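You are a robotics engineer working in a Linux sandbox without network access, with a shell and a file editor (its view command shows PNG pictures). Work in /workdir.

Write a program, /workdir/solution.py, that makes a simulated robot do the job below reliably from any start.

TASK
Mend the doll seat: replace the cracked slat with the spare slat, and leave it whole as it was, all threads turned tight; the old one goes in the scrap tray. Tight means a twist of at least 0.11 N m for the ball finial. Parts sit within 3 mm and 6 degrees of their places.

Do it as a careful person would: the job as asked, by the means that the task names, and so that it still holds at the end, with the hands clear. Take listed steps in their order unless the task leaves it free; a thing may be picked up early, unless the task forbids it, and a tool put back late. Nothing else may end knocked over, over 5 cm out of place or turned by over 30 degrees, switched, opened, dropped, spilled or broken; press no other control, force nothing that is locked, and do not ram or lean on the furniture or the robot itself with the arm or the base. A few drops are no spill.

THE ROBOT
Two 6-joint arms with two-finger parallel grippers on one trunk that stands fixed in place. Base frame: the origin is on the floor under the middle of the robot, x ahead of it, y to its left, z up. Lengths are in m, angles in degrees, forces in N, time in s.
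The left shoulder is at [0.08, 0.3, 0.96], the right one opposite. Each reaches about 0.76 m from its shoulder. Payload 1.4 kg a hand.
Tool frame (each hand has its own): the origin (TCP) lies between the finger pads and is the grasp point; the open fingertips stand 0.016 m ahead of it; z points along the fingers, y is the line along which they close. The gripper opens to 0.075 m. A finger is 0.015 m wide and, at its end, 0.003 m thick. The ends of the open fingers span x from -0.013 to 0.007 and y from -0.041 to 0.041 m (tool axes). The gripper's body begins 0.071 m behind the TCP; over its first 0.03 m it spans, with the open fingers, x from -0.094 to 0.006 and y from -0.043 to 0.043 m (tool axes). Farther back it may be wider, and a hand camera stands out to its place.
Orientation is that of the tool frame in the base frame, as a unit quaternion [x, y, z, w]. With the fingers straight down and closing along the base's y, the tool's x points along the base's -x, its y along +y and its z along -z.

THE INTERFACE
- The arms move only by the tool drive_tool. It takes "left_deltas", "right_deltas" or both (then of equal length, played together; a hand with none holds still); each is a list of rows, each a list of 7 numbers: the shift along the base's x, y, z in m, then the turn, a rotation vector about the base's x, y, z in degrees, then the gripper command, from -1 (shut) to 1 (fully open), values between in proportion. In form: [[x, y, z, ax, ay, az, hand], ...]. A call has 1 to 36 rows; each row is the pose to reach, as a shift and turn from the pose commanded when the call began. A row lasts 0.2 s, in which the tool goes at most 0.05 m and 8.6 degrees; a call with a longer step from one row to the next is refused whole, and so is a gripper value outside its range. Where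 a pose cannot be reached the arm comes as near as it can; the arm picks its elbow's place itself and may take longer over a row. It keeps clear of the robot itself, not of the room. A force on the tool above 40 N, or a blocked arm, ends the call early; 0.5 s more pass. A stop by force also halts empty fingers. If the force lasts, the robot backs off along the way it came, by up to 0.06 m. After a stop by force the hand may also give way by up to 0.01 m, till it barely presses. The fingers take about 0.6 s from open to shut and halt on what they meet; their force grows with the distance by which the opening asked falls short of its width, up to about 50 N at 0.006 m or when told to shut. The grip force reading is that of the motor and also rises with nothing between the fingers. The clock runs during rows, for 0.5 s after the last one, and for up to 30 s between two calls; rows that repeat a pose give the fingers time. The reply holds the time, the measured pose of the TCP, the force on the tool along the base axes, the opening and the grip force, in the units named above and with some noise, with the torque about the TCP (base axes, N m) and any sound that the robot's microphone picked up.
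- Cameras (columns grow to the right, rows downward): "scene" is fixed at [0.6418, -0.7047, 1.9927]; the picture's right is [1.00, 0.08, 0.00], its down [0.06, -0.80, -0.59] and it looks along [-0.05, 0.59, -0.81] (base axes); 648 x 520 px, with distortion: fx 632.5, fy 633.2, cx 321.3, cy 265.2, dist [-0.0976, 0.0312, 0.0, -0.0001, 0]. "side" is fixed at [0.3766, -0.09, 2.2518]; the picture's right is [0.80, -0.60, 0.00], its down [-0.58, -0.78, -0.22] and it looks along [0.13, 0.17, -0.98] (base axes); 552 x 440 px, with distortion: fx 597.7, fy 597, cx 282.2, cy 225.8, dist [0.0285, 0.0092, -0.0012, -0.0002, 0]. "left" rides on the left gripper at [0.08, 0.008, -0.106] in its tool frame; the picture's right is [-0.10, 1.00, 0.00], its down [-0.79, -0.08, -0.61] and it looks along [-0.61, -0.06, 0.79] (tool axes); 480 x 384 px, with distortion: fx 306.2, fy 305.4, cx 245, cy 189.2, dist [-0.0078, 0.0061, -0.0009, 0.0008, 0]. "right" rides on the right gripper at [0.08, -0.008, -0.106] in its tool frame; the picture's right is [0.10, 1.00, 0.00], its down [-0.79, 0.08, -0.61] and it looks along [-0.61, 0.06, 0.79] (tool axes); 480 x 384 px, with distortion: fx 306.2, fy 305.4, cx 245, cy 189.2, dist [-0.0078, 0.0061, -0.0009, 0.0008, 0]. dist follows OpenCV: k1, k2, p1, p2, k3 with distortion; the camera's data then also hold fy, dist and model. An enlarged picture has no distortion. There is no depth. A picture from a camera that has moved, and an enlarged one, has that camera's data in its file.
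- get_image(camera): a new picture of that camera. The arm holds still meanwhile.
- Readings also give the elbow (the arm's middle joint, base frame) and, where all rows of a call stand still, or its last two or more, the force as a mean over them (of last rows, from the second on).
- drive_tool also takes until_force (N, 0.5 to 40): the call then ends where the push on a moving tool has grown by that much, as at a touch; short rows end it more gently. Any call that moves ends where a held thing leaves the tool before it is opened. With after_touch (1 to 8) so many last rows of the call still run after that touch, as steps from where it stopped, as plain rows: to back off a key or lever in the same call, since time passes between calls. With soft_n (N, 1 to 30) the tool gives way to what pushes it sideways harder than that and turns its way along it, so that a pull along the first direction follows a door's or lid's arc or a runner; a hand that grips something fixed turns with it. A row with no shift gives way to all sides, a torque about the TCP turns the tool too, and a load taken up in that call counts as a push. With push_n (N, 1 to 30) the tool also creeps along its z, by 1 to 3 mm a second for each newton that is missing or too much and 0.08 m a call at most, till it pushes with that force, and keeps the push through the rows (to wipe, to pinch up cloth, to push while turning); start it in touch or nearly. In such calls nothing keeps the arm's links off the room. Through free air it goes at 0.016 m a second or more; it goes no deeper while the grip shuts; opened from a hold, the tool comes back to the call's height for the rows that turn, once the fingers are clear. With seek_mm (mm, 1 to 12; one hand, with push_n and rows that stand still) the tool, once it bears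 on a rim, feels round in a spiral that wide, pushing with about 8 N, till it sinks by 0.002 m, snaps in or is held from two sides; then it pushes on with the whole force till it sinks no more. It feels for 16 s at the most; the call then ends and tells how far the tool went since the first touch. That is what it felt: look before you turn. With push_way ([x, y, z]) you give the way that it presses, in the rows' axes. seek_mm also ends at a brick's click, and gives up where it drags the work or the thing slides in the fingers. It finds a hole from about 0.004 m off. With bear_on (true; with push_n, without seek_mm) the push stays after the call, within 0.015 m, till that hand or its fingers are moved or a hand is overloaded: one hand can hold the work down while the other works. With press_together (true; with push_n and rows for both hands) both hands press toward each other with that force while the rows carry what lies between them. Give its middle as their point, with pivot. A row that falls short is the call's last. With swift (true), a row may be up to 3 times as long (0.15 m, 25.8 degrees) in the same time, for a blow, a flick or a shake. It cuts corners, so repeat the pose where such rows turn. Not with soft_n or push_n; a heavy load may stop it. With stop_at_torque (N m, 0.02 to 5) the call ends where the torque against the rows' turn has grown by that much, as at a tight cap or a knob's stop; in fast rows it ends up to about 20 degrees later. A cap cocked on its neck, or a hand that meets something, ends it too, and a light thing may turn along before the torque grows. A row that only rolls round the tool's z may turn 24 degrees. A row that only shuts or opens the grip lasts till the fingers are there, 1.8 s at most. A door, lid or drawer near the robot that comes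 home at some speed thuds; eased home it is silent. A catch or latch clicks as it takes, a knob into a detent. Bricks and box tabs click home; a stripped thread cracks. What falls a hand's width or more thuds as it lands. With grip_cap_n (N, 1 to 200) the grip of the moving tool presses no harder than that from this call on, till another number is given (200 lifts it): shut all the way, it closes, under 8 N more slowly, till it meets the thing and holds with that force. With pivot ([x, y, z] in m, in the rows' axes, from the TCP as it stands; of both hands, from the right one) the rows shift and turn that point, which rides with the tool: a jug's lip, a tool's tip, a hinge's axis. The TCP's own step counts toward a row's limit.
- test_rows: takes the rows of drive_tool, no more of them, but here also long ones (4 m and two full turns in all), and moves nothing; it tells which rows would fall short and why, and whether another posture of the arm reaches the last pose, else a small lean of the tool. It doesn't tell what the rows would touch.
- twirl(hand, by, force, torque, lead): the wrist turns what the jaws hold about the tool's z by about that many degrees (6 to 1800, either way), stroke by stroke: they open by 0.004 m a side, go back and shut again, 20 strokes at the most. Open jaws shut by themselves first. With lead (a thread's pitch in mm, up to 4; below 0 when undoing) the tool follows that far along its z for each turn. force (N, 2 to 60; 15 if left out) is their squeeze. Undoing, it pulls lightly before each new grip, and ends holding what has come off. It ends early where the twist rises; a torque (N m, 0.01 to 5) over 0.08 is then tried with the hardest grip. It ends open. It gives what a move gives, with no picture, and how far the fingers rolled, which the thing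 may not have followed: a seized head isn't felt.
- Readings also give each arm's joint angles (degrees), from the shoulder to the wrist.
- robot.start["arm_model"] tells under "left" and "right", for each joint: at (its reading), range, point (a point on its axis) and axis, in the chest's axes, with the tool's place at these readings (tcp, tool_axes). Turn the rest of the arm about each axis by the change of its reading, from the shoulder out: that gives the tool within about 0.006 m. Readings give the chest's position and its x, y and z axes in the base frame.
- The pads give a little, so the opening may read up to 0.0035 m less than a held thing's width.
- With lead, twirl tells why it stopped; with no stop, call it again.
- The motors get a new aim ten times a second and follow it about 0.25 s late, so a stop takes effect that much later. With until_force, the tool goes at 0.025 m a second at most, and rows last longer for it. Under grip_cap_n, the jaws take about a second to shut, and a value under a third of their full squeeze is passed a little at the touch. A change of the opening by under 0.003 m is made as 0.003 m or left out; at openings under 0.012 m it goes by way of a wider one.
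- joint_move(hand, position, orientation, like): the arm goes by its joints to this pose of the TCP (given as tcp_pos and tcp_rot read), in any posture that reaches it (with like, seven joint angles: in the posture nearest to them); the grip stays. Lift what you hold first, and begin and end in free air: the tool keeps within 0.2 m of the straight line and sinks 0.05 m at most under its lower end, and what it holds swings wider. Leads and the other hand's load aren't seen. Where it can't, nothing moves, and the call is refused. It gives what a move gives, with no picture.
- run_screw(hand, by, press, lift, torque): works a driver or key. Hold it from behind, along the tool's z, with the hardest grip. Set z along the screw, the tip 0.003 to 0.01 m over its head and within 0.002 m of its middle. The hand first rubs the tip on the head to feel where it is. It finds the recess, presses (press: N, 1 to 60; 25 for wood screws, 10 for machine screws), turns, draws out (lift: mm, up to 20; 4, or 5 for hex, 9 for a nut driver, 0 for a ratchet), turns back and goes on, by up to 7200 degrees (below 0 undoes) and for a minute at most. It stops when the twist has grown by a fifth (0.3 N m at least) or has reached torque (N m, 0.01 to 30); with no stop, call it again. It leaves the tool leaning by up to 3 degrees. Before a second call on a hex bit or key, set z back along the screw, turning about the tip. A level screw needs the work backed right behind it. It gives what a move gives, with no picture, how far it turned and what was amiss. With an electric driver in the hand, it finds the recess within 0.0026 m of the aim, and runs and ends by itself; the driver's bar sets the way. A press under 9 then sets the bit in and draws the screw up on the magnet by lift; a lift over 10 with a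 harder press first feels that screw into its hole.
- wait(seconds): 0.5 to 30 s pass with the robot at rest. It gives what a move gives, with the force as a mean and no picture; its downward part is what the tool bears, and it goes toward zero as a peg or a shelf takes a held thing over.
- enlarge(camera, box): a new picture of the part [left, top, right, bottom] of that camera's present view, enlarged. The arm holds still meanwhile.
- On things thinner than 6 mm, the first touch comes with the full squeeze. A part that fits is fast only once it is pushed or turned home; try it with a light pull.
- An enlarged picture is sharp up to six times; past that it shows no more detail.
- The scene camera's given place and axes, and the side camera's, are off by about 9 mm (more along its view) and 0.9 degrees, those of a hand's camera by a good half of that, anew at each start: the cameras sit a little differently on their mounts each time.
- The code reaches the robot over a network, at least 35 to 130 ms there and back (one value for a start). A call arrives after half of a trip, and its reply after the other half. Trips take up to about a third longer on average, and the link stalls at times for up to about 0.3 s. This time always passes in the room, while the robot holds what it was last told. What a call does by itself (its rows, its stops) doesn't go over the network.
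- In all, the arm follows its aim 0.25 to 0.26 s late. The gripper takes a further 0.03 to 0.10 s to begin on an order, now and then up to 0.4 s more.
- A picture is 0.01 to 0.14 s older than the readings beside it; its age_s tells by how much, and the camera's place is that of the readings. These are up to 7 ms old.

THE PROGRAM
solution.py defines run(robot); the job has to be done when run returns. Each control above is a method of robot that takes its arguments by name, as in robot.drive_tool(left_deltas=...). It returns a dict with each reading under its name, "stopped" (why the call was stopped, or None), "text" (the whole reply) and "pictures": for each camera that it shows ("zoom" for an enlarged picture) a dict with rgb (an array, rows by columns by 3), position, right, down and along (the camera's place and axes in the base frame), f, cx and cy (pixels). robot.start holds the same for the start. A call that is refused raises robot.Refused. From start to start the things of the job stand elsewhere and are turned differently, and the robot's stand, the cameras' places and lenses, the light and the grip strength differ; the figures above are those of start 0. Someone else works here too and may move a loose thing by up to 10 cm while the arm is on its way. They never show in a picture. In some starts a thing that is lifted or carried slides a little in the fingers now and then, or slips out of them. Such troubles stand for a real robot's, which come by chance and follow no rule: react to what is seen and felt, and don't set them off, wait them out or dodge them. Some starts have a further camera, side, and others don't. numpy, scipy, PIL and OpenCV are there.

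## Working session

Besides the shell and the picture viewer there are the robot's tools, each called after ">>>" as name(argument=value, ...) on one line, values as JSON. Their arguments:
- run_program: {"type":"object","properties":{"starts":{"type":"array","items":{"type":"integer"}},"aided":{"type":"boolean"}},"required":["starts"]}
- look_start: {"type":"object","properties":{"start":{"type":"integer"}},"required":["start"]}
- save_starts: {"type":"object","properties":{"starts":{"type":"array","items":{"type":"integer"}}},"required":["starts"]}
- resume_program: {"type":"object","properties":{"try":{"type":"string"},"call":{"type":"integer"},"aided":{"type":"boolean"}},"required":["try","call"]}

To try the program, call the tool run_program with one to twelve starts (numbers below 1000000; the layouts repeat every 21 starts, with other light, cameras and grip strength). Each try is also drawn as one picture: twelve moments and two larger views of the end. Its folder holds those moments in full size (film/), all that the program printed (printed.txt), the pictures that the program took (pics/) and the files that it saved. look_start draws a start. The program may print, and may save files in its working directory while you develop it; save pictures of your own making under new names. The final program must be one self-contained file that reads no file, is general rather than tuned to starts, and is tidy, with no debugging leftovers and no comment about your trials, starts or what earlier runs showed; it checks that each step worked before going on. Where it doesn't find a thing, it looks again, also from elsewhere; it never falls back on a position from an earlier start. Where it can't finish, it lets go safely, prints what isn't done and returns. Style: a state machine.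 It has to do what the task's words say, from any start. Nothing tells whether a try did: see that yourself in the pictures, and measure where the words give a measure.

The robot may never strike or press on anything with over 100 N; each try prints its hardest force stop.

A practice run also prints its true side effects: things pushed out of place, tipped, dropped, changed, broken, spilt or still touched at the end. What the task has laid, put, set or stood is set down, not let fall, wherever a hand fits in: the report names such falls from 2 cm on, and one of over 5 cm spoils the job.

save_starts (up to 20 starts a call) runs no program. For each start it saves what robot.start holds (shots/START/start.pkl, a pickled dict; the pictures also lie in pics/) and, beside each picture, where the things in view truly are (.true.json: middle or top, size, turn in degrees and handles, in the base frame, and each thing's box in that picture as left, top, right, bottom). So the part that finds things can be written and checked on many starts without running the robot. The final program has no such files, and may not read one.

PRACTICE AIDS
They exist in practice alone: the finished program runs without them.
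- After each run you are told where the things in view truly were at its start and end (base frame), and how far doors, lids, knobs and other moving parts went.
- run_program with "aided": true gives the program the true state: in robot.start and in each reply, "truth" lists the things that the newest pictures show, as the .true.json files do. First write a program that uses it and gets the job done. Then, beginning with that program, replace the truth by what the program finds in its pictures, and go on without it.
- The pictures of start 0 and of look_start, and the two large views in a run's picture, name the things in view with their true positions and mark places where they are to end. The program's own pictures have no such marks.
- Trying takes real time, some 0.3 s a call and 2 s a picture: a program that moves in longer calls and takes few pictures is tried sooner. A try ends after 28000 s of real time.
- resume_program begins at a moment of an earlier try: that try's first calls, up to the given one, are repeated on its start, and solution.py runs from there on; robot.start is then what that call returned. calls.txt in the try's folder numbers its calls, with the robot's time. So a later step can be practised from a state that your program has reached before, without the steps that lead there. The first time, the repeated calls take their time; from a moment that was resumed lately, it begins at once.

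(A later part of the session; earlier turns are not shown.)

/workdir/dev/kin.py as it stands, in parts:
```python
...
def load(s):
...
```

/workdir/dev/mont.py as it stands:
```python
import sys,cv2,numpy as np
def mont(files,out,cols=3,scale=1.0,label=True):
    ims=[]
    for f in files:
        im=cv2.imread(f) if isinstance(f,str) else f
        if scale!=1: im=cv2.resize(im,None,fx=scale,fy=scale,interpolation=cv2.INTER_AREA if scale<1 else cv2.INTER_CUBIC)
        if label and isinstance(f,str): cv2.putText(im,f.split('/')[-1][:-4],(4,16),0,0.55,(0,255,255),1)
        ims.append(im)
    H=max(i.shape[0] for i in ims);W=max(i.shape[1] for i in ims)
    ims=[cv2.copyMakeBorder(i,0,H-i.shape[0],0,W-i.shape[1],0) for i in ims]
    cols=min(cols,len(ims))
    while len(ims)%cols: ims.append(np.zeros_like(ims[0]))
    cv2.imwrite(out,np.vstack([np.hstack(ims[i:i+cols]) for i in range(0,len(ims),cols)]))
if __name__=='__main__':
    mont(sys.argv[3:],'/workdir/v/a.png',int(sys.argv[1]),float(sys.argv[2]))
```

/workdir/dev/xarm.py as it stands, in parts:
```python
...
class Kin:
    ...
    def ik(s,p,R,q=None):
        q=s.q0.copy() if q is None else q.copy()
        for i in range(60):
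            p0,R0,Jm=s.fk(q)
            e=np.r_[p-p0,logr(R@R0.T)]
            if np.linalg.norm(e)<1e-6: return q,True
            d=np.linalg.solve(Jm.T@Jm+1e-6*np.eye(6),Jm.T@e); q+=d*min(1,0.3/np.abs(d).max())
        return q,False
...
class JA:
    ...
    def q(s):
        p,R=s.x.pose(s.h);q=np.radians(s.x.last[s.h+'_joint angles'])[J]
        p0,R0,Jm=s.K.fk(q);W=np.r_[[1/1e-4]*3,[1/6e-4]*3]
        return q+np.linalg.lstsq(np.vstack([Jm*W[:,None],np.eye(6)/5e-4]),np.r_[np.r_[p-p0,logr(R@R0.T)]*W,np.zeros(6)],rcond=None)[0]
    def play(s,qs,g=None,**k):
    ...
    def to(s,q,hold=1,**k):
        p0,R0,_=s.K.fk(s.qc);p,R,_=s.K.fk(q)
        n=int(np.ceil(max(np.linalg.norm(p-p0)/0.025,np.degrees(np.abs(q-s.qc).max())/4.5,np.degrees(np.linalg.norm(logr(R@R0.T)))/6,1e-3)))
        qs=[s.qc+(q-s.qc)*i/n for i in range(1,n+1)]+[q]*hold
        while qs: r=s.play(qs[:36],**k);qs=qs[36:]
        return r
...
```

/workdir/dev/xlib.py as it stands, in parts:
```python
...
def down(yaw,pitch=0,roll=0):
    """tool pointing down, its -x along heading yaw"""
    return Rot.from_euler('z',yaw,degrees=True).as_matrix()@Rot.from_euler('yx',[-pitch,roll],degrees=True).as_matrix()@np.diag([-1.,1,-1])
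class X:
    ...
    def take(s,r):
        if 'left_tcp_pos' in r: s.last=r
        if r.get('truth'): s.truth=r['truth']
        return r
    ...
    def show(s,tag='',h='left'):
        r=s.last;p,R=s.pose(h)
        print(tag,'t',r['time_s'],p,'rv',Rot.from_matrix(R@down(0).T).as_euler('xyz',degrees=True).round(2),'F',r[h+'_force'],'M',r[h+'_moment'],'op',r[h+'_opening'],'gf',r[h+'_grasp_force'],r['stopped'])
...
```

```bash
cd /workdir/dev; cat > p1_geom.py <<'E'
import cv2
import numpy as np
from scipy.spatial import ConvexHull
from scipy.spatial.transform import Rotation

MM = 1e-3
DEG = np.pi / 180
TABLE = 0.72


# ---------------------------------------------------------------- poses (4 x 4 matrices)

def rotation(vector):
    angle = np.linalg.norm(vector)
    if angle < 1e-12:
        return np.eye(3)
    x, y, z = np.asarray(vector) / angle
    k = np.array([[0, -z, y], [z, 0, -x], [-y, x, 0]])
    return np.eye(3) + np.sin(angle) * k + (1 - np.cos(angle)) * k @ k


def rotation_vector(matrix):
    return Rotation.from_matrix(matrix).as_rotvec()


def pose(position=(0, 0, 0), matrix=None):
    result = np.eye(4)
    result[:3, 3] = position
    if matrix is not None:
        result[:3, :3] = matrix
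    return result


def shift(x=0.0, y=0.0, z=0.0):
    return pose((x, y, z))


def turn(x=0.0, y=0.0, z=0.0):
    """A pure turn by this rotation vector, in degrees."""
    return pose(matrix=rotation(np.array([x, y, z]) * DEG))


def inverse(frame):
    return pose(-frame[:3, 3] @ frame[:3, :3], frame[:3, :3].T)


def carry(frame, points):
    return np.asarray(points, float) @ frame[:3, :3].T + frame[:3, 3]


def gap(frame, goal):
    """Shift and turn (outer axes) that lead from frame to goal."""
    return np.r_[goal[:3, 3] - frame[:3, 3], rotation_vector(goal[:3, :3] @ frame[:3, :3].T)]


def moved(frame, step):
    return pose(frame[:3, 3] + step[:3], rotation(step[3:]) @ frame[:3, :3])


def heading(frame):
    return np.arctan2(frame[1, 0], frame[0, 0]) / DEG


def tilt(frame):
    return np.arccos(np.clip(frame[2, 2], -1, 1)) / DEG


def wrap(degrees, period=360):
    return (degrees + period / 2) % period - period / 2


def on_table(x, y, yaw=0.0):
    return shift(x, y, TABLE) @ turn(z=yaw)


def fingers_down(yaw=0.0, pitch=0.0):
    """Tool axes: fingers down, camera looking along yaw, fingers swung that way by pitch."""
    return turn(z=yaw) @ turn(y=180 - pitch)


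def spread(x, y, z, about_x, about_y, about_z):
    """Standard deviations of a pose, from mm and degrees."""
    return np.array([x * MM, y * MM, z * MM, about_x * DEG, about_y * DEG, about_z * DEG])
E
cat > p2_shapes.py <<'E'


# ---------------------------------------------------------------- shapes (sizes in mm)

UNKNOWN, GREEN, WOOD, IVORY, STEEL, RED, HAND = range(7)


class Solid:
    """A convex piece of one material."""

    def __init__(self, points, material):
        self.material = material
        points = np.asarray(points, float) * MM
        hull = ConvexHull(points)
        self.points = points[hull.vertices]
        first = np.unique(hull.equations.round(6), axis=0, return_index=True)[1]
        self.planes = hull.equations[first]
        self.centre = (points.min(0) + points.max(0)) / 2
        self.radius = np.linalg.norm(points - self.centre, axis=1).max()
        normal = hull.equations[:, :3]
        edges = []
        for face, others in enumerate(hull.neighbors):
            for corner, other in enumerate(others):
                if other > face and normal[face] @ normal[other] < 0.99999:
                    ends = np.delete(hull.simplices[face], corner)
                    edges.append([points[ends[0]], points[ends[1]], normal[face], normal[other]])
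        self.edges = np.array(edges)

    def hit(self, origin, rays):
        """Distance along each unit ray (inf where it misses) and the normal there."""
        reach = np.full(len(rays), np.inf)
        normals = np.zeros((len(rays), 3))
        to_centre = self.centre - origin
        near = np.nonzero(to_centre @ to_centre - (rays @ to_centre) ** 2 < self.radius ** 2)[0]
        if len(near):
            slope = rays[near] @ self.planes[:, :3].T
            slope[np.abs(slope) < 1e-12] = 1e-12
            cross = -(self.planes[:, :3] @ origin + self.planes[:, 3]) / slope
            entries = np.where(slope < 0, cross, -np.inf)
            entry = entries.max(1)
            inside = (entry > 0) & (entry < np.where(slope > 0, cross, np.inf).min(1))
            reach[near[inside]] = entry[inside]
            normals[near[inside]] = self.planes[entries.argmax(1)[inside], :3]
        return reach, normals


def block(xs, ys, zs, material, bevel=0.0):
    """A box; bevel is cut off all its edges."""
    points = []
    for full in range(3):
        ranges = [sorted(ends) for ends in (xs, ys, zs)]
        ranges = [(a, b) if i == full else (a + bevel, b - bevel) for i, (a, b) in enumerate(ranges)]
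        points += [(x, y, z) for x in ranges[0] for y in ranges[1] for z in ranges[2]]
    return Solid(np.unique(points, axis=0), material)


def plate(outline, half_thickness, material):
    """A convex outline in x and z, drawn out along y."""
    return Solid([(x, y, z) for x, z in outline for y in (-half_thickness, half_thickness)], material)


def turned(profile, material, x=0.0, y=0.0, sides=24):
    """A convex profile of (radius, z) spun about the upright through x, y."""
    angles = np.arange(sides) * 2 * np.pi / sides
    grow = 2 / (1 + np.cos(np.pi / sides))
    return Solid([(x + grow * r * np.cos(a), y + grow * r * np.sin(a), z) for r, z in profile for a in angles],
                 material)

#DIMS
E
cat > dims.py <<'E'
D=dict(sx=82,sy0=-131,sy1=13,sz0=52,sz1=64,sb=1.0,px0=64,px1=80,py=10,pz=166,pb=0.5,lx=60,ly=4.7,stud=2.5,
 rx=84,ry=11,rz=14,rc=3,cx=40,cy=4,cz=33,
 tx=65.5,tx0=58,ty=4,tz=34,a0=26,a1=31,b0=4,b1=8,sy=4,
 br=12,bz=19,cr=8,cz1=3,nr=6,
 stx=110,sty=140,stz=9,rlx=70,rl0=5,rl1=13,rlz=21,pitch=60)
def shapes(D):
    g=type('o',(),D)
    frame=[block((-g.sx,g.sx),(g.sy0,g.sy1),(g.sz0,g.sz1),WOOD,g.sb)]
    for s in(-1,1):
        frame+=[block((s*g.px0,s*g.px1),(-g.py,g.py),(g.sz1-2,g.pz),GREEN,g.pb),block((s*g.px0,s*g.px1),(-g.py,g.py),(0,g.sz0+2),GREEN,g.pb),
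          turned([(g.stud,g.pz-1),(g.stud,189)],STEEL,s*72,0,12)]
        frame+=[block((s*g.lx,s*g.px0),(t*g.ly,t*g.py),(g.sz1-2,g.pz),GREEN) for t in(-1,1)]
    rail=[Solid([(s*x,t*y,z) for s in(-1,1) for t in(-1,1) for x,y in((g.rx,g.ry-g.rc),(g.rx-g.rc,g.ry)) for z in(0,g.rz)],GREEN),
      plate([(x*g.cx,g.rz+(g.cz-g.rz)*(1-x*x)) for x in np.linspace(-1,1,13)],g.cy,GREEN)]
    slat=[block((s*g.tx0,s*g.tx),(-g.ty,g.ty),(0,g.tz),GREEN) for s in(-1,1)]
    xs=np.linspace(-1,1,7)
    for a,b in zip(xs,xs[1:]):
        slat.append(plate([(x*g.tx0,lo+(hi-lo)*(1-x*x)) for x in(a,b) for lo,hi in((g.a0,g.a1),(g.b0,g.b1))],g.sy,GREEN))
    fin=[turned([(g.br*1.004*np.sin(a),g.bz-g.br*1.004*np.cos(a)) for a in np.linspace(.3,np.pi-.1,12)],IVORY),
      turned([(g.cr,0),(g.cr,g.cz1),(g.nr,g.cz1+2)],IVORY),turned([(g.nr,g.cz1),(g.nr,10)],IVORY)]
    stand=[block((-g.stx,g.stx),(-g.sty,g.sty),(0,g.stz),WOOD)]
    for k in(-1.5,-.5,.5,1.5):
        stand+=[block((-g.rlx,g.rlx),(k*g.pitch+s*g.rl0,k*g.pitch+s*g.rl1),(g.stz-1,g.rlz),WOOD) for s in(-1,1)]
    return dict(frame=frame,rail=rail,slat=slat,fin=fin,stand=stand)
def finger(s):
    lv=lambda z,x0,x1,t:[(x,s*y,z) for x in(x0,x1) for y in(-0.3,t)]
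    return [Solid(lv(16.5,-6,7,3.5)+lv(-8,-19,7,8),HAND),Solid(lv(-8,-19,7,8)+lv(-72,-62,8,25),HAND)]
FINGERS={s:finger(s) for s in(-1,1)}
PALM=[block((-94,9),(-60,60),(-110,-66),HAND)]
E
cat > p3_vision.py <<'E'


# ---------------------------------------------------------------- pictures and pose fitting

class Body:
    """A frame, with or without a shape, whose pose in its parent is known up to sigma."""

    def __init__(self, local, shape=(), parent=None, sigma=None):
        self.shape = shape
        self.place(local, parent, sigma)

    def place(self, local, parent=None, sigma=None):
        self.local, self.expected, self.parent, self.sigma = local, local, parent, sigma

    @property
    def world(self):
        return self.local if self.parent is None else self.parent.world @ self.local

    def lineage(self):
        return [self] + (self.parent.lineage() if self.parent else [])


def ramp(values, low, high):
    return np.clip((values - low) / (high - low), 0, 1)


def chroma(rgb):
    logs = np.log(rgb + 8)
    return np.stack([logs[..., 1] - logs[..., 0], logs[..., 1] - logs[..., 2]], -1)


class View:
    """One picture without its distortion, its material maps and the camera that took it."""

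    def __init__(self, picture, camera, neutral=None, screens=()):
        self.camera, self.screens = camera, list(screens)
        self.focal = np.array([picture["f"], picture.get("fy", picture["f"])])
        self.middle = np.array([picture["cx"], picture["cy"]]) - 0.5
        self.rgb = np.asarray(picture["rgb"], np.float32)
        self.size = np.array(self.rgb.shape[1::-1])
        if "dist" in picture:
            matrix = np.diag([*self.focal, 1.0])
            matrix[:2, 2] = self.middle
            maps = cv2.initUndistortRectifyMap(matrix, np.array(picture["dist"], float), None, matrix,
                                               tuple(self.size), cv2.CV_32FC1)
            self.rgb = cv2.remap(self.rgb, *maps, cv2.INTER_CUBIC, borderMode=cv2.BORDER_REPLICATE).clip(0, 255)
        smooth = cv2.GaussianBlur(self.rgb, (0, 0), 0.9)
        colour = chroma(smooth)
        self.neutral = self.table_colour(smooth, colour) if neutral is None else neutral
        a, b = np.moveaxis(colour - self.neutral, -1, 0)
        lit = ramp(smooth[..., 1], 14, 26)
        self.maps = {GREEN: ramp(a - 0.1 * b, 0.02, 0.08) * ramp(b, 0.0, 0.1) * lit,
                     WOOD: ramp(b - 0.6 * a, 0.13, 0.27) * ramp(a - 0.1 * b, 0.03, -0.03)
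                     * ramp(a + 0.35 * b, -0.3, -0.2) * lit,
                     RED: ramp(a + 0.35 * b, -0.2, -0.35) * lit}
        plain = 1 - np.maximum.reduce(list(self.maps.values()))
        self.maps[IVORY] = plain * ramp(smooth[..., 1], 50, 80)
        self.maps[STEEL] = plain

    @staticmethod
    def table_colour(rgb, colour):
        """The commonest chroma among the fairly bright, greyish pixels."""
        grey = (rgb.max(2) < 245) & (rgb[..., 1] > 0.6 * np.percentile(rgb[..., 1], 70))
        grey &= (np.abs(colour[..., 0] + 0.07) < 0.13) & (np.abs(colour[..., 1] - 0.08) < 0.16)
        if grey.sum() < 100:
            return np.array([-0.07, 0.08])
        samples = colour[grey][::5]
        mode = np.median(samples, 0)
        for _ in range(5):
            weights = np.exp(-((samples - mode) ** 2).sum(1) / (2 * 0.025 ** 2)) + 1e-9
            mode = weights @ samples / weights.sum()
        return mode

    def project(self, points):
        local = carry(inverse(self.camera.world), points)
        return local[..., :2] / np.maximum(local[..., 2:], 1e-3) * self.focal + self.middle

    def rays(self, pixels):
        local = np.c_[(np.atleast_2d(pixels) - self.middle) / self.focal, np.ones(len(np.atleast_2d(pixels)))]
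        return local / np.linalg.norm(local, axis=1, keepdims=True) @ self.camera.world[:3, :3].T

    def contains(self, pixels, border=0):
        return ((pixels >= border) & (pixels <= self.size - 1 - border)).all(-1)

    def cast(self, bodies, pixels):
        """Distance, material and normal of what these pixels should show."""
        rays = self.rays(pixels)
        reach, material, normal = np.full(len(rays), np.inf), np.zeros(len(rays), int), np.zeros((len(rays), 3))
        for body in list(bodies) + self.screens:
            frame = body.world
            origin, local = carry(inverse(frame), self.camera.world[:3, 3]), rays @ frame[:3, :3]
            for solid in body.shape:
                distance, face = solid.hit(origin, local)
                nearer = distance < reach
                reach[nearer], material[nearer] = distance[nearer], solid.material
                normal[nearer] = face[nearer] @ frame[:3, :3].T
        return reach, material, normal


def read_image(image, pixels):
    return cv2.remap(image, pixels.astype(np.float32), None, cv2.INTER_LINEAR, borderMode=cv2.BORDER_REPLICATE)


class Outline:
    """Points on those edges of one body that a view should show, and where it does show them."""

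    SPACING = 5.0
    STEP = 0.5

    def __init__(self, view, body, bodies, creases):
        self.view, self.body = view, body
        frame, eye = body.world, view.camera.world[:3, 3]
        edges = np.concatenate([solid.edges for solid in body.shape])
        sight = carry(inverse(frame), eye) - edges[:, 0]
        facing = np.einsum("ij,ikj->ik", sight, edges[:, 2:]) > 0
        sharp = np.einsum("ij,ij->i", edges[:, 2], edges[:, 3]) < 0.8
        depth = carry(inverse(view.camera.world) @ frame, edges[:, :2])[..., 2]
        edges = edges[((facing.sum(1) == 1) | (facing.all(1) & sharp)) & (depth.min(1) > 0.02)]
        ends = view.project(carry(frame, edges[:, :2]))
        lengths = np.linalg.norm(ends[:, 1] - ends[:, 0], axis=1) + 1e-9
        walked = np.cumsum(lengths)
        marks = np.arange(self.SPACING / 2, lengths.sum(), self.SPACING)
        index = np.searchsorted(walked, marks)
        part = 1 - (walked[index] - marks) / lengths[index]
        points = edges[index, 0] + part[:, None] * (edges[index, 1] - edges[index, 0])
        pixels = view.project(carry(frame, points))
        keep = view.contains(pixels, 4)
        index, points, pixels = index[keep], points[keep], pixels[keep]
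        self.count = 0
        if not len(points):
            return
        along = (ends[index, 1] - ends[index, 0]) / lengths[index, None]
        across = along[:, ::-1] * [-1, 1]
        sides = np.concatenate([pixels + k * across for k in (-0.2, 0.2, -2.0, 2.0, -4.0, 4.0)])
        reach, material, normal = view.cast(bodies, sides)
        reach, material, normal = reach.reshape(6, -1), material.reshape(6, -1), normal.reshape(6, -1, 3)
        distance = np.linalg.norm(carry(frame, points) - eye, axis=1)
        keep = (np.abs(reach[:2].min(0) - distance) < 1.5 * MM + 2 * distance / view.focal[0])
        keep &= (material != HAND).all(0) & (material[2] == material[0]) & (material[3] == material[1])
        border = material[0] != material[1]
        bend = np.einsum("ij,ij->i", normal[2], normal[3]) < 0.8
        even = np.einsum("kij,kij->ki", normal[:2], normal[2:4]).min(0) > 0.9
        keep &= border | (creases & bend & even)
        self.points, self.pixels, self.across = points[keep], pixels[keep], across[keep]
        self.materials, self.border, self.count = material[:2, keep], border[keep], int(keep.sum())

    def search(self, reach):
        """Score every place within reach pixels across each edge point."""
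        view, pad = self.view, int(2 / self.STEP)
        places = np.arange(-np.ceil(reach) - 2, np.ceil(reach) + 2 + self.STEP / 2, self.STEP)
        line = self.pixels[:, None] + places[:, None] * self.across[:, None]
        along = (self.across[:, ::-1] * [-1, 1])[:, None]

        def profile(image):
            return sum(read_image(image, line + k * along) for k in (-1.6, 0, 1.6)) / 3

        rgb = profile(view.rgb)
        change = (rgb[:, pad + 1:1 - pad] - rgb[:, pad - 1:-1 - pad]) + 0.5 * (
            rgb[:, pad + 2:2 - pad] - rgb[:, pad - 2:-2 - pad])
        level = (rgb[:, :-2 * pad] + rgb[:, 2 * pad:]).mean(2) / 2 + 15
        grey = change.mean(2, keepdims=True)
        contrast = np.sqrt(grey[..., 0] ** 2 + 2 * ((change - grey) ** 2).mean(2))
        left, right = contrast[:, :-2], contrast[:, 2:]
        centre = contrast[:, 1:-1]
        peak = (centre >= left) & (centre > right)
        nudge = np.where(peak, (left - right) / (2 * np.minimum(left + right - 2 * centre, -1e-6)), 0)
        self.places = places[pad + 1:-pad - 1] + nudge * self.STEP
        strength = centre / level[:, 1:-1]
        fit = np.ones_like(strength)
        maps = {material: profile(view.maps[material]) for material in set(self.materials.ravel()) - {UNKNOWN}}
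        for side, part in enumerate((slice(1, -2 * pad - 1), slice(2 * pad + 1, -1))):
            mine, other = self.materials[side], self.materials[1 - side]
            for material, shown in maps.items():
                fit[mine == material] *= 0.04 + 0.96 * shown[mine == material][:, part]
                if material in (GREEN, WOOD, RED):
                    rows = (mine == UNKNOWN) & (other == material)
                    fit[rows] *= 1 - 0.96 * shown[rows][:, part]
        self.scores = peak * fit * strength ** 2 / (strength ** 2 + 0.1 ** 2) * view.contains(line[:, pad + 1:-pad - 1], 1)

    def pull(self, blur):
        """How far each point is from the edge it most likely belongs to, and how sure that is."""
        now = ((self.view.project(carry(self.body.world, self.points)) - self.pixels) * self.across).sum(1)
        misses = self.places - now[:, None]
        weights = self.scores * np.exp(-0.5 * (misses / blur) ** 2)
        total = weights.sum(1)
        return (weights * misses).sum(1) / (total + 1e-9), total / (total + 0.15)

    def slopes(self, free):
        """Change of each point's place across its edge with each free pose."""
        camera = self.view.camera.world
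        world = carry(self.body.world, self.points)
        local = carry(inverse(camera), world)
        scaled = self.across * self.view.focal / local[:, 2:]
        push = np.c_[scaled, -(scaled * local[:, :2]).sum(1) / local[:, 2]] @ camera[:3, :3].T
        result = np.zeros((self.count, 6 * len(free)))
        for sign, chain in ((1, self.body.lineage()), (-1, self.view.camera.lineage())):
            for body in chain:
                if body in free:
                    frame, at = body.world, 6 * free.index(body)
                    result[:, at:at + 3] += sign * push @ frame[:3, :3]
                    result[:, at + 3:at + 6] += sign * np.cross(world - frame[:3, 3], push) @ frame[:3, :3]
        return result


class Fit:
    """Moves every body and camera that has a sigma until the modelled edges lie on the pictured ones."""

    def __init__(self, views, bodies, blur=8.0):
        self.views, self.bodies = views, bodies
        chains = [b for start in list(bodies) + [v.camera for v in views] for b in start.lineage()]
        self.free = [b for b in dict.fromkeys(chains) if b.sigma is not None]
        while blur > 1.0:
            self.round(blur)
            blur *= 0.55
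        self.round(0.8)

    def round(self, blur):
        outlines = [Outline(view, body, self.bodies, blur < 1.7) for view in self.views for body in self.bodies]
        self.outlines = [outline for outline in outlines if outline.count]
        for outline in self.outlines:
            outline.search(2.5 * blur + 1)
        for share in (1.0, 0.85, 0.7, 0.7):
            self.step(blur * share)

    def step(self, blur):
        trust = np.concatenate([body.sigma ** -2.0 for body in self.free])
        drift = np.concatenate([gap(np.eye(4), inverse(body.expected) @ body.local) for body in self.free])
        matrix, vector = np.diag(trust), -trust * drift
        for outline in self.outlines:
            miss, sure = outline.pull(blur)
            slopes = outline.slopes(self.free)
            weights = sure * np.where(outline.border, 1.0, 0.5) / (0.5 + blur) ** 2
            matrix += slopes.T @ (slopes * weights[:, None])
            vector += slopes.T @ (weights * miss)
        self.covariance = np.linalg.inv(matrix)
        for body, change in zip(self.free, (self.covariance @ vector).reshape(-1, 6)):
            body.local = body.local @ moved(np.eye(4), change)

    def support(self, body, view=None):
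        """Share of the body's expected border points that lie on an edge, and their number."""
        found = [outline.pull(1.0)[1][outline.border] > 0.5 for outline in self.outlines
                 if outline.body is body and view in (None, outline.view)]
        found = np.concatenate(found) if found else np.zeros(0)
        return found.sum() / max(len(found), 1), int(found.sum())
E
cat > dbg.py <<'E'
def draw(fit,view,scale=2,maps=False):
    im=view.rgb
    if maps: im=np.dstack([view.maps[RED]+view.maps[WOOD],view.maps[GREEN]+view.maps[WOOD]*.6,view.maps[IVORY]*.6])*255
    im=cv2.resize(im.clip(0,255).astype(np.uint8)[...,::-1],None,fx=scale,fy=scale,interpolation=cv2.INTER_CUBIC)
    for o in (fit.outlines if fit else []):
        if o.view is not view: continue
        P=(view.project(carry(o.body.world,o.points))+.5)*scale-.5;m,s=o.pull(1.0)
        for p,k,b in zip(P,s,o.border):
            cv2.circle(im,tuple((p*8).round().astype(int)),8,((0,255,0) if b else (255,255,0)) if k>.5 else (0,0,255),-1,cv2.LINE_AA,3)
    if view.screens:
        g=np.stack(np.meshgrid(np.arange(0,view.size[0],3),np.arange(0,view.size[1],3)),-1)
        m=(view.cast([],g.reshape(-1,2))[1]==HAND).reshape(g.shape[:2]).astype(np.uint8)
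        for c in cv2.findContours(m,cv2.RETR_LIST,cv2.CHAIN_APPROX_NONE)[0]: cv2.polylines(im,[(c*3*scale).astype(np.int32)],True,(255,0,255),1)
    return im
E
cat > vt.py <<'E'
import pickle,glob,time,sys
for f in ['p1_geom','p2_shapes','dims','p3_vision','dbg']: exec(open(f'/workdir/dev/{f}.py').read())
from mont import mont
np.set_printoptions(precision=3,suppress=True,linewidth=200)
def mount(h):
    s=1 if h=='left' else -1
    z=np.array([-0.609,-0.0597*s,0.791]);x=np.array([-0.0977*s,0.9952,0]);z/=np.linalg.norm(z);x-=z*(x@z);x/=np.linalg.norm(x)
    return pose((0.0797,0.0079*s,-0.106),np.c_[x,np.cross(z,x),z])
def toolpose(d,h): return pose(d[h+'_tcp_pos'],Rotation.from_quat(d[h+'_tcp_rot']).as_matrix())
def handview(f,h,mnt=None,tool=None,neutral=None):
    Dd=pickle.load(open(f,'rb'));d=Dd['read']
    tool=tool or Body(toolpose(d,h),sigma=spread(8,8,8,3,3,3))
    cam=Body(mount(h) if mnt is None else mnt,parent=tool)
    scr=[Body(shift(y=s*d[h+'_opening']/2),FINGERS[s],tool) for s in(-1,1)]+[Body(np.eye(4),PALM,tool)]
    return View(Dd['pic'],cam,neutral,scr),Dd
def fixedview(p,neutral=None):
    return View(p,Body(pose(p['position'],Rotation.from_matrix(np.c_[p['right'],p['down'],p['along']]).as_matrix()),sigma=spread(6,6,9,.6,.6,.6)),neutral)
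def tipcal(v,opening,h):
    g=v.rgb.mean(2);w=opening/2+0.0015;tool=v.camera.parent.world;R=[]
    for s in(-1,1):
        u,vv=v.project(carry(tool,[0.0062,s*w,0.0155])).round().astype(int);r=32
        win=cv2.resize(g[vv-r:vv+r,u-r:u+r],None,fx=4,fy=4,interpolation=cv2.INTER_CUBIC)
        lo=np.percentile(win[-20:],8);hi=np.median(win[:60]);m=(win<(lo+hi)/2).astype(np.uint8);n,lab=cv2.connectedComponents(m)
        b=np.bincount(lab[-1],minlength=n);b[0]=0;ys,xs=np.nonzero(lab==b.argmax());t=ys.min()
        R.append(v.rays([(xs[ys<t+5].mean()+.5)/4-.5+u-r,t/4-.5+vv-r])[0]@tool[:3,:3])
    t=np.linalg.lstsq(np.c_[-R[0],R[1]],[0,2*w,0],rcond=None)[0]
    M=mount(h);M[:3,3]=np.array([0.0062,0,0.0155])-(t[0]*R[0]+t[1]*R[1])/2;return M
def chair(S,T,sig=None,parts=5):
    c=Body(T,S['frame'],sigma=sig)
    B=[c]+[Body(shift(z=0.064+0.034*i),S['slat'],c) for i in range(min(parts,3))]
    if parts>3:B+=[Body(shift(z=0.166),S['rail'],c)]
    if parts>4:B+=[Body(shift(s*0.072,0,0.180),S['fin'],c) for s in(-1,1)]
    return B
E
cat > t1.py <<'E'
exec(open('vt.py').read())
S=shapes(D);run='../runs/008_start8/'
v,d=handview(run+'f0.pkl','left');M=tipcal(v,d['read']['left_opening'],'left');print(M[:3,3]);N=v.neutral
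ims=[]
for f in ['f0','f2','c0','c1','c2','c3']:
    v,d=handview(run+f+'.pkl','left',M,neutral=N);fit=None
    if f[0]=='c':
        B=chair(S,on_table(0.379,0.103,-8));t=time.time();fit=Fit([v],B,14)
        tl=v.camera.parent;e=gap(tl.expected,tl.local);print(f,time.time()-t,e[:3]*1e3,e[3:]/DEG,[fit.support(b) for b in B])
    ims.append(draw(fit,v,1.33))
mont(ims,'../v/a.png',3)
E
python3 t1.py
```

```text
[ 0.079  0.005 -0.107]
c0 0.1905989646911621 [-1.301 -2.017  0.346] [-1.103 -1.701 -1.517] [(np.float64(0.9357798165137615), 102), (np.float64(0.0), 0), (np.float64(0.0), 0), (np.float64(0.0), 0), (np.float64(0.9482758620689655), 55), (np.float64(0.9047619047619048), 19), (np.float64(0.7894736842105263), 15)]
c1 0.17381954193115234 [-1.776 -2.687  0.494] [-0.65  -1.26  -1.926] [(np.float64(0.8363636363636363), 92), (np.float64(0.29411764705882354), 5), (np.float64(0.0), 0), (np.float64(0.0), 0), (np.float64(0.9705882352941176), 33), (np.float64(0.9545454545454546), 21), (np.float64(1.0), 8)]
c2 0.17148447036743164 [-0.642 -3.538  0.892] [-0.669 -1.271 -1.843] [(np.float64(0.8301886792452831), 88), (np.float64(0.0), 0), (np.float64(0.0), 0), (np.float64(0.0), 0), (np.float64(1.0), 34), (np.float64(0.9523809523809523), 20), (np.float64(0.9473684210526315), 18)]
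c3 0.16669058799743652 [-1.781 -2.358 -0.155] [-0.838 -1.549 -1.345] [(np.float64(0.9384615384615385), 122), (np.float64(0.23809523809523808), 5), (np.float64(0.0), 0), (np.float64(0.0), 0), (np.float64(1.0), 29), (np.float64(0.9), 9), (np.float64(1.0), 19)]
```

View /workdir/v/a.png

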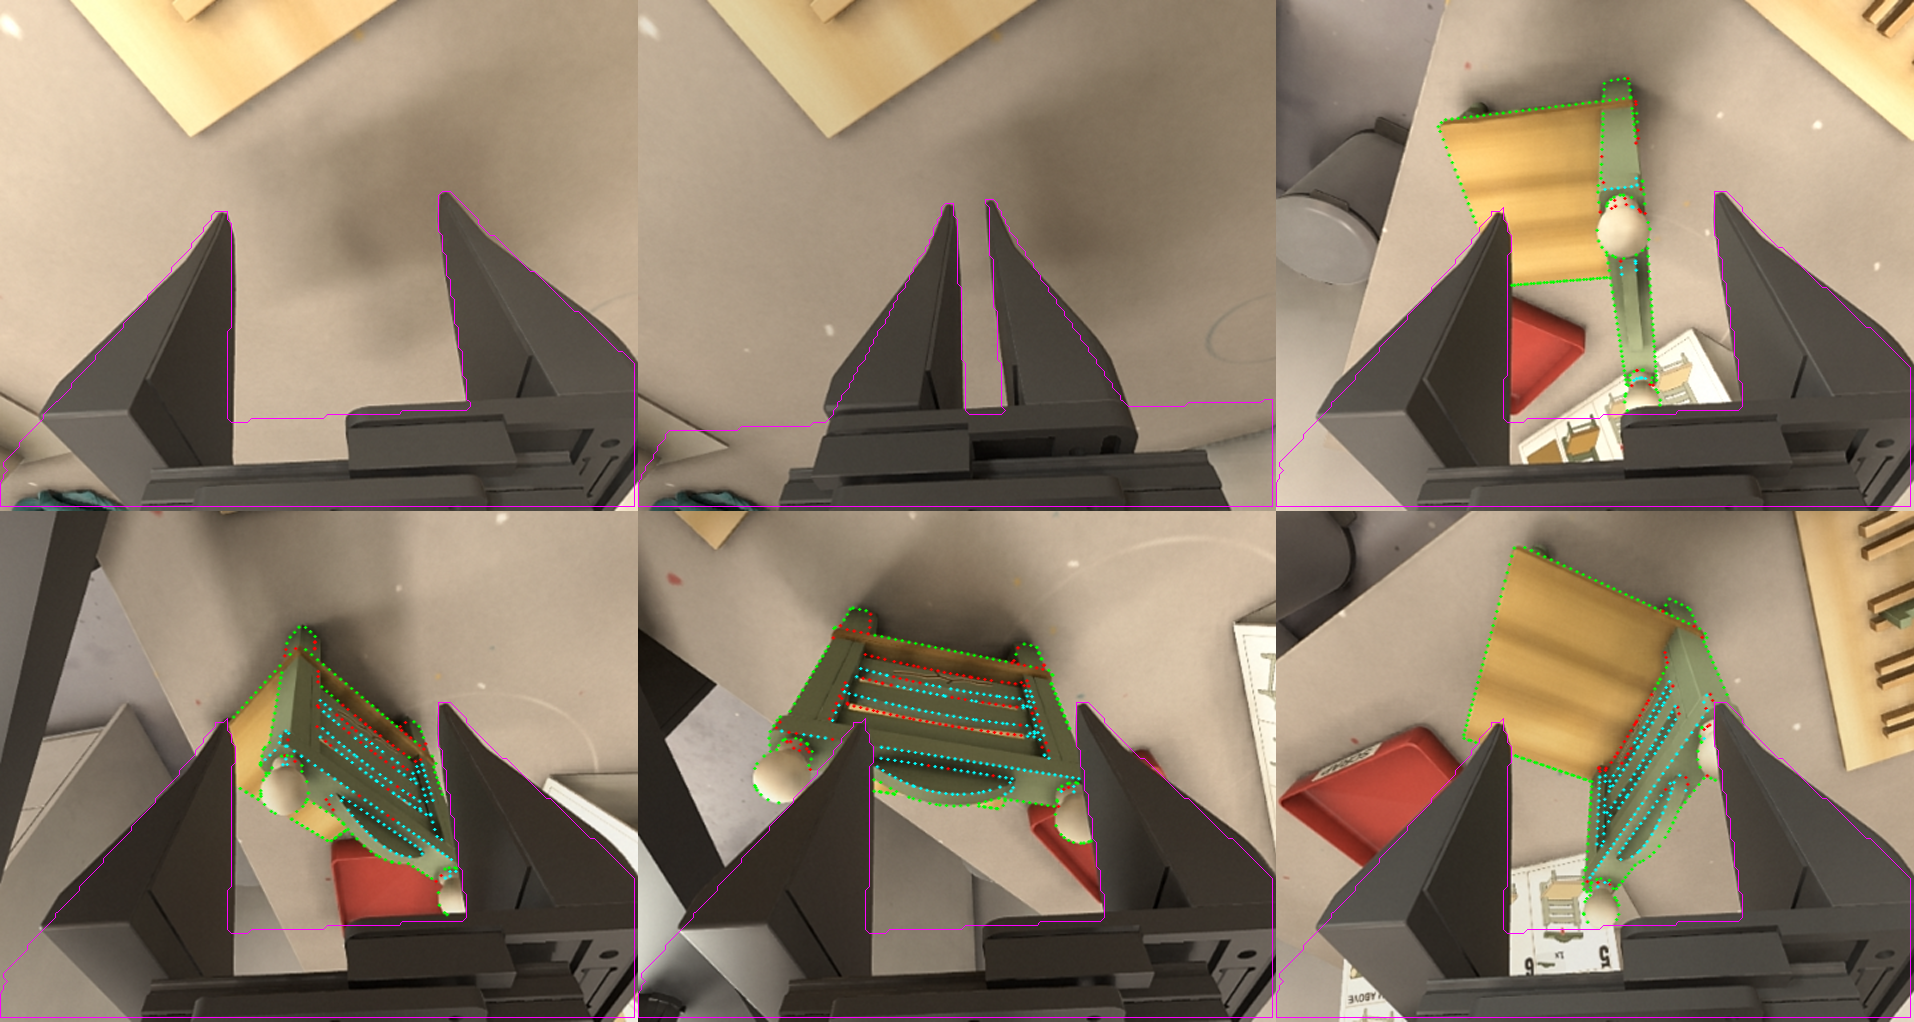

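```bash
cd /workdir/dev; python3 - <<'E'
from kin import *
import glob
print(load(5)[0]['right_tcp_pos'],load(5)[0]['right_joint angles'])
for f in sorted(glob.glob('../runs/007_start5/p*.pkl'))[::20]:
    d=pickle.load(open(f,'rb'))['read'];print(d['time_s'],d['right_tcp_pos'],d['right_joint angles'])
E
cat > e5.py <<'E'
def run(robot):
    x=X(robot);L=JA(x,'left');K=L.K
    P=np.array([0.33,0.36,0.95]);R=down(0)
    r=x.take(robot.joint_move(hand='left',position=list(P),orientation=list(Rot.from_matrix(R).as_quat())));x.show('jm')
    L.qc=K.ik(P,R)[0]
    base=np.array([0.40,0.45,0.90]);R=down(24,12)
    q0=K.ik(base,R,L.qc)[0];L.to(q0)
    out=[]
    for amp,n in((1.0,1),(1.0,3),(2.0,4)):
        for sg in(1,-1):
            d=np.radians([0.7,0.8,0.8,-1.2,1.2,1.2])*sg*amp
            lag=np.radians([.5,1.2,.6,1.1,1,.8])*np.sign(d)
            for i in range(6):
                L.play([q0-d,q0-d-lag,q0-d-lag,q0-d-lag,q0-d]+[q0-d+lag+d*k/n for k in range(1,n+1)]+[q0+lag])
                e=L.q()-q0;print(amp,n,sg,'err',np.degrees(e).round(2),'mm',((x.pose()[0]-base)*1e3).round(1),'lag',np.degrees(lag).round(2))
                lag-=e*(1 if i==0 else 0.7)
            x.take(robot.wait(seconds=2));print('   after wait',((x.pose()[0]-base)*1e3).round(1))
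E
cat xlib.py xarm.py e5.py > ../solution.py
```

```text
[0.3977, -0.2962, 0.8829] [0.4, 26.6, 0.0, 93.9, 59.0, 89.4, -0.7]
5.1 [0.3977, -0.296, 0.8829] [0.5, 26.6, 0.0, 93.9, 59.0, 89.4, -0.7]
47.3 [0.3978, -0.296, 0.8829] [0.5, 26.6, 0.0, 93.9, 59.0, 89.4, -0.8]
89.3 [0.3978, -0.2961, 0.883] [0.5, 26.6, 0.0, 93.9, 59.0, 89.4, -0.8]
131.3 [0.3978, -0.2961, 0.883] [0.4, 26.6, 0.0, 93.9, 59.0, 89.4, -0.8]
173.6 [0.3978, -0.2961, 0.883] [0.4, 26.6, 0.0, 93.9, 59.0, 89.4, -0.8]
215.5 [0.3978, -0.2961, 0.883] [0.4, 26.6, 0.0, 93.9, 59.0, 89.4, -0.8]
```

>>> run_program(starts=[5,8], aided=true)

```text
start 5: the program ran to its end; ended at 103 s after 44 calls; force stops 0; side effects: none; picture: runs/009_start5/film.png
truly, at the start (base frame, m): doll seat frame middle [0.385, 0.087, 0.815], turned -16.0 degrees; spare slat middle [0.209, 0.315, 0.746], turned -54.0 degrees; back slat middle [0.401, 0.144, 0.835], turned -16.0 degrees; back slat middle [0.401, 0.144, 0.869], turned -16.0 degrees; top rail middle [0.401, 0.144, 0.903], turned -16.0 degrees; ball finial middle [0.332, 0.164, 0.916], turned -16.0 degrees; ball finial middle [0.471, 0.124, 0.916], turned -16.0 degrees; cracked slat middle [0.401, 0.144, 0.801], turned -16.0 degrees; scrap top [0.601, -0.091, 0.724], turned -34.0 degrees; slat stand middle [0.233, 0.332, 0.73], turned -54.0 degrees; scrap tray middle [0.601, -0.091, 0.737], turned -34.0 degrees
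truly, at the end (base frame, m): doll seat frame middle [0.385, 0.087, 0.815], turned -16.0 degrees; spare slat middle [0.209, 0.315, 0.746], turned -54.0 degrees; back slat middle [0.401, 0.144, 0.835], turned -16.0 degrees; back slat middle [0.401, 0.144, 0.869], turned -16.0 degrees; top rail middle [0.401, 0.144, 0.903], turned -16.0 degrees; ball finial middle [0.332, 0.164, 0.916], turned -16.0 degrees; ball finial middle [0.471, 0.124, 0.916], turned -16.0 degrees; cracked slat middle [0.401, 0.144, 0.801], turned -16.0 degrees; scrap top [0.601, -0.091, 0.724], turned -34.0 degrees; slat stand middle [0.233, 0.332, 0.73], turned -54.0 degrees; scrap tray middle [0.601, -0.091, 0.737], turned -34.0 degrees
4] lag [ 0.58  1.14  0.72 -0.85  1.18  0.95]
1.0 3 1 err [ 0.14  0.15 -0.06 -0.11  0.27  0.23] mm [ 0.7 -0.1 -0.7] lag [ 0.62  1.12  0.7  -0.96  1.21  0.88]
1.0 3 1 err [ 0.02 -0.06 -0.07  0.29 -0.16 -0.17] mm [-0.6 -0.8  0.6] lag [ 0.52  1.01  0.74 -0.89  1.03  0.71]
1.0 3 1 err [ 0.05 -0.07  0.1  -0.03  0.09  0.04] mm [-0.2 -0.3  0. ] lag [ 0.51  1.05  0.79 -1.09  1.14  0.83]
   after wait [-0.3 -0.5 -0.3]
1.0 3 -1 err [-0.    0.33  0.43  0.26 -0.03 -0.05] mm [-3.5 -1.6 -4. ] lag [-0.5 -1.2 -0.6  1.1 -1.  -0.8]
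1.0 3 -1 err [-0.02  0.01  0.22 -0.21 -0.    0.01] mm [-0.4  0.  -1. ] lag [-0.5  -1.53 -1.03  0.84 -0.97 -0.75]
1.0 3 -1 err [-0.03  0.3  -0.08 -0.02 -0.03  0.11] mm [ 0.   0.1 -1.5] lag [-0.48 -1.54 -1.18  0.98 -0.97 -0.76]
1.0 3 -1 err [-0.22 -0.09  0.2  -0.23 -0.25 -0.18] mm [-0.4  0.8 -0.3] lag [-0.46 -1.75 -1.13  0.99 -0.95 -0.84]
1.0 3 -1 err [ 0.13  0.27 -0.34  0.17  0.17  0.12] mm [ 0.9 -0.1 -0.1] lag [-0.31 -1.69 -1.27  1.15 -0.78 -0.72]
1.0 3 -1 err [ 0.11  0.03  0.02  0.19  0.07 -0.09] mm [-0.7 -0.8 -0.3] lag [-0.4  -1.88 -1.04  1.03 -0.9  -0.8 ]
   after wait [-0.5 -0.5  0.2]
2.0 4 1 err [-0.02 -0.15 -0.04 -0.31 -0.06 -0.15] mm [1.4 0.7 1. ] lag [ 0.5  1.2  0.6 -1.1  1.   0.8]
2.0 4 1 err [ 0.02  0.49 -0.6   0.39 -0.08  0.04] mm [ 1.   0.  -0.4] lag [ 0.52  1.35  0.64 -0.79  1.06  0.95]
2.0 4 1 err [ 0.   -0.28  0.41 -0.22  0.05  0.14] mm [-0.9 -0.4 -0.1] lag [ 0.51  1.    1.05 -1.06  1.12  0.92]
2.0 4 1 err [-0.02  0.14 -0.11  0.08 -0.04 -0.09] mm [ 0.1  0.2 -0.4] lag [ 0.5   1.19  0.77 -0.91  1.09  0.83]
2.0 4 1 err [-0.    0.05 -0.06 -0.09 -0.05  0.19] mm [0.7 0.1 0. ] lag [ 0.52  1.1   0.84 -0.96  1.11  0.89]
2.0 4 1 err [ 0.26  0.    0.08 -0.06  0.35  0.23] mm [ 0.1 -0.8 -0.4] lag [ 0.52  1.06  0.88 -0.89  1.15  0.75]
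   after wait [-0.6 -1.4 -1.2]
2.0 4 -1 err [-0.06  0.62  0.6  -0.03 -0.02 -0.07] mm [-3.6 -1.2 -6.4] lag [-0.5 -1.2 -0.6  1.1 -1.  -0.8]
2.0 4 -1 err [ 0.02  0.09  0.07 -0.13 -0.01  0.03] mm [ 0.2 -0.2 -0.8] lag [-0.44 -1.82 -1.2   1.13 -0.98 -0.73]
2.0 4 -1 err [ 0.04 -0.18 -0.28  0.06  0.06  0.21] mm [1.3 0.3 2.3] lag [-0.45 -1.88 -1.25  1.22 -0.97 -0.75]
2.0 4 -1 err [ 0.01  0.09 -0.2   0.31  0.07 -0.08] mm [-0.4  0.   0.4] lag [-0.48 -1.76 -1.06  1.18 -1.02 -0.89]
2.0 4 -1 err [-0.02 -0.07  0.61 -0.37 -0.04 -0.15] mm [-1.5 -0.5 -2.1] lag [-0.49 -1.82 -0.92  0.96 -1.06 -0.84]
2.0 4 -1 err [ 0.05  0.02 -0.27  0.18  0.09  0.09] mm [0.6 0.1 1. ] lag [-0.48 -1.77 -1.34  1.22 -1.04 -0.73]
   after wait [0.6 0.4 1.4]

start 8: the program ran to its end; ended at 104 s after 44 calls; force stops 0; side effects: none; picture: runs/009_start8/film.png
truly, at the start (base frame, m): doll seat frame middle [0.371, 0.044, 0.815], turned -8.0 degrees; spare slat middle [0.217, 0.318, 0.746], turned -47.0 degrees; back slat middle [0.379, 0.103, 0.835], turned -8.0 degrees; back slat middle [0.379, 0.103, 0.869], turned -8.0 degrees; top rail middle [0.379, 0.103, 0.903], turned -8.0 degrees; ball finial middle [0.308, 0.113, 0.916], turned -8.0 degrees; ball finial middle [0.451, 0.092, 0.916], turned -8.0 degrees; cracked slat middle [0.379, 0.103, 0.801], turned -8.0 degrees; scrap top [0.601, -0.12, 0.724], turned -50.0 degrees; slat stand middle [0.239, 0.339, 0.73], turned -47.0 degrees; scrap tray middle [0.601, -0.12, 0.737], turned -50.0 degrees
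truly, at the end (base frame, m): doll seat frame middle [0.371, 0.044, 0.815], turned -8.0 degrees; spare slat middle [0.217, 0.318, 0.746], turned -47.0 degrees; back slat middle [0.379, 0.103, 0.835], turned -8.0 degrees; back slat middle [0.379, 0.103, 0.869], turned -8.0 degrees; top rail middle [0.379, 0.103, 0.903], turned -8.0 degrees; ball finial middle [0.308, 0.113, 0.916], turned -8.0 degrees; ball finial middle [0.451, 0.092, 0.916], turned -8.0 degrees; cracked slat middle [0.379, 0.103, 0.801], turned -8.0 degrees; scrap top [0.601, -0.12, 0.724], turned -50.0 degrees; slat stand middle [0.239, 0.339, 0.73], turned -47.0 degrees; scrap tray middle [0.601, -0.12, 0.737], turned -50.0 degrees
0.3 -0.6 -0.1] lag [ 0.38  1.03  1.   -1.26  0.83  0.62]
1.0 3 1 err [-0.03  0.15 -0.46  0.47 -0.05 -0.06] mm [0.2 0.2 1. ] lag [ 0.38  1.08  0.92 -1.25  0.94  0.61]
1.0 3 1 err [-0.18  0.12  0.05 -0.15 -0.15 -0.38] mm [-0.3  0.9 -1.1] lag [ 0.4   0.98  1.24 -1.58  0.97  0.65]
1.0 3 1 err [-0.02  0.1   0.4  -0.23 -0.03  0.11] mm [-1.1 -0.5 -2.3] lag [ 0.53  0.9   1.2  -1.48  1.08  0.92]
   after wait [-1.2 -0.9 -2.7]
1.0 3 -1 err [-0.07  0.42  0.51 -0.23 -0.   -0.02] mm [-2.2 -0.5 -4.8] lag [-0.5 -1.2 -0.6  1.1 -1.  -0.8]
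1.0 3 -1 err [ 0.01  0.19  0.12  0.19  0.04 -0.09] mm [-1.6 -0.6 -1.7] lag [-0.43 -1.62 -1.11  1.33 -1.   -0.78]
1.0 3 -1 err [ 0.1  -0.21  0.19  0.03 -0.14  0.4 ] mm [-0.3 -1.6  0.4] lag [-0.44 -1.75 -1.2   1.2  -1.02 -0.72]
1.0 3 -1 err [ 0.04 -0.03  0.01 -0.09  0.04 -0.13] mm [0.3 0.1 0.3] lag [-0.51 -1.61 -1.33  1.17 -0.92 -1.  ]
1.0 3 -1 err [ 0.06  0.18 -0.01  0.08  0.05  0.2 ] mm [-0.3 -0.5 -1. ] lag [-0.53 -1.59 -1.34  1.24 -0.95 -0.91]
1.0 3 -1 err [-0.02 -0.1  -0.2  -0.13 -0.04 -0.1 ] mm [1.5 0.8 1.5] lag [-0.58 -1.71 -1.33  1.18 -0.98 -1.05]
   after wait [1.7 1.  1.9]
2.0 4 1 err [ 0.13 -0.08 -0.27 -0.    0.03  0.08] mm [ 1.7 -0.1  1.7] lag [ 0.5  1.2  0.6 -1.1  1.   0.8]
2.0 4 1 err [-0.02  0.05 -0.18  0.19  0.07 -0.  ] mm [0.  0.4 0.5] lag [ 0.37  1.28  0.87 -1.1   0.97  0.72]
2.0 4 1 err [ 0.01 -0.07 -0.02 -0.05 -0.03 -0.3 ] mm [0.4 0.3 0.5] lag [ 0.39  1.25  1.   -1.24  0.92  0.72]
2.0 4 1 err [ 0.03 -0.09  0.    0.05 -0.07  0.14] mm [ 0.1 -0.6  0.5] lag [ 0.38  1.3   1.01 -1.2   0.94  0.94]
2.0 4 1 err [-0.01  0.09  0.11  0.01  0.14  0.21] mm [-0.8  0.  -0.9] lag [ 0.36  1.36  1.   -1.24  0.99  0.84]
2.0 4 1 err [-0.07 -0.11  0.23 -0.1  -0.03 -0.18] mm [-0.9  0.1 -0.3] lag [ 0.37  1.3   0.93 -1.25  0.89  0.69]
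   after wait [-1.   0.  -0.7]
2.0 4 -1 err [-0.03  0.38  1.01 -0.32  0.09  0.04] mm [-4.3 -1.4 -6.6] lag [-0.5 -1.2 -0.6  1.1 -1.  -0.8]
2.0 4 -1 err [-0.14 -0.1  -0.38  0.18 -0.23  0.02] mm [1.2 0.6 2.3] lag [-0.47 -1.58 -1.61  1.42 -1.09 -0.84]
2.0 4 -1 err [ 0.25  0.3  -0.09  0.26  0.26  0.22] mm [-0.4 -1.4 -1.5] lag [-0.37 -1.51 -1.34  1.29 -0.93 -0.85]
2.0 4 -1 err [ 0.01 -0.17  0.11 -0.13 -0.14 -0.08] mm [ 0.4 -0.3  0.6] lag [-0.54 -1.72 -1.27  1.11 -1.12 -1.01]
2.0 4 -1 err [-0.07  0.21 -0.16  0.16  0.12  0.09] mm [-0.4  0.6 -0.7] lag [-0.55 -1.6  -1.34  1.2  -1.02 -0.95]
2.0 4 -1 err [ 0.08 -0.17 -0.28  0.16 -0.03 -0.11] mm [1.1 0.  2.2] lag [-0.5  -1.75 -1.23  1.09 -1.1  -1.01]
   after wait [1.6 0.2 3.1]
```

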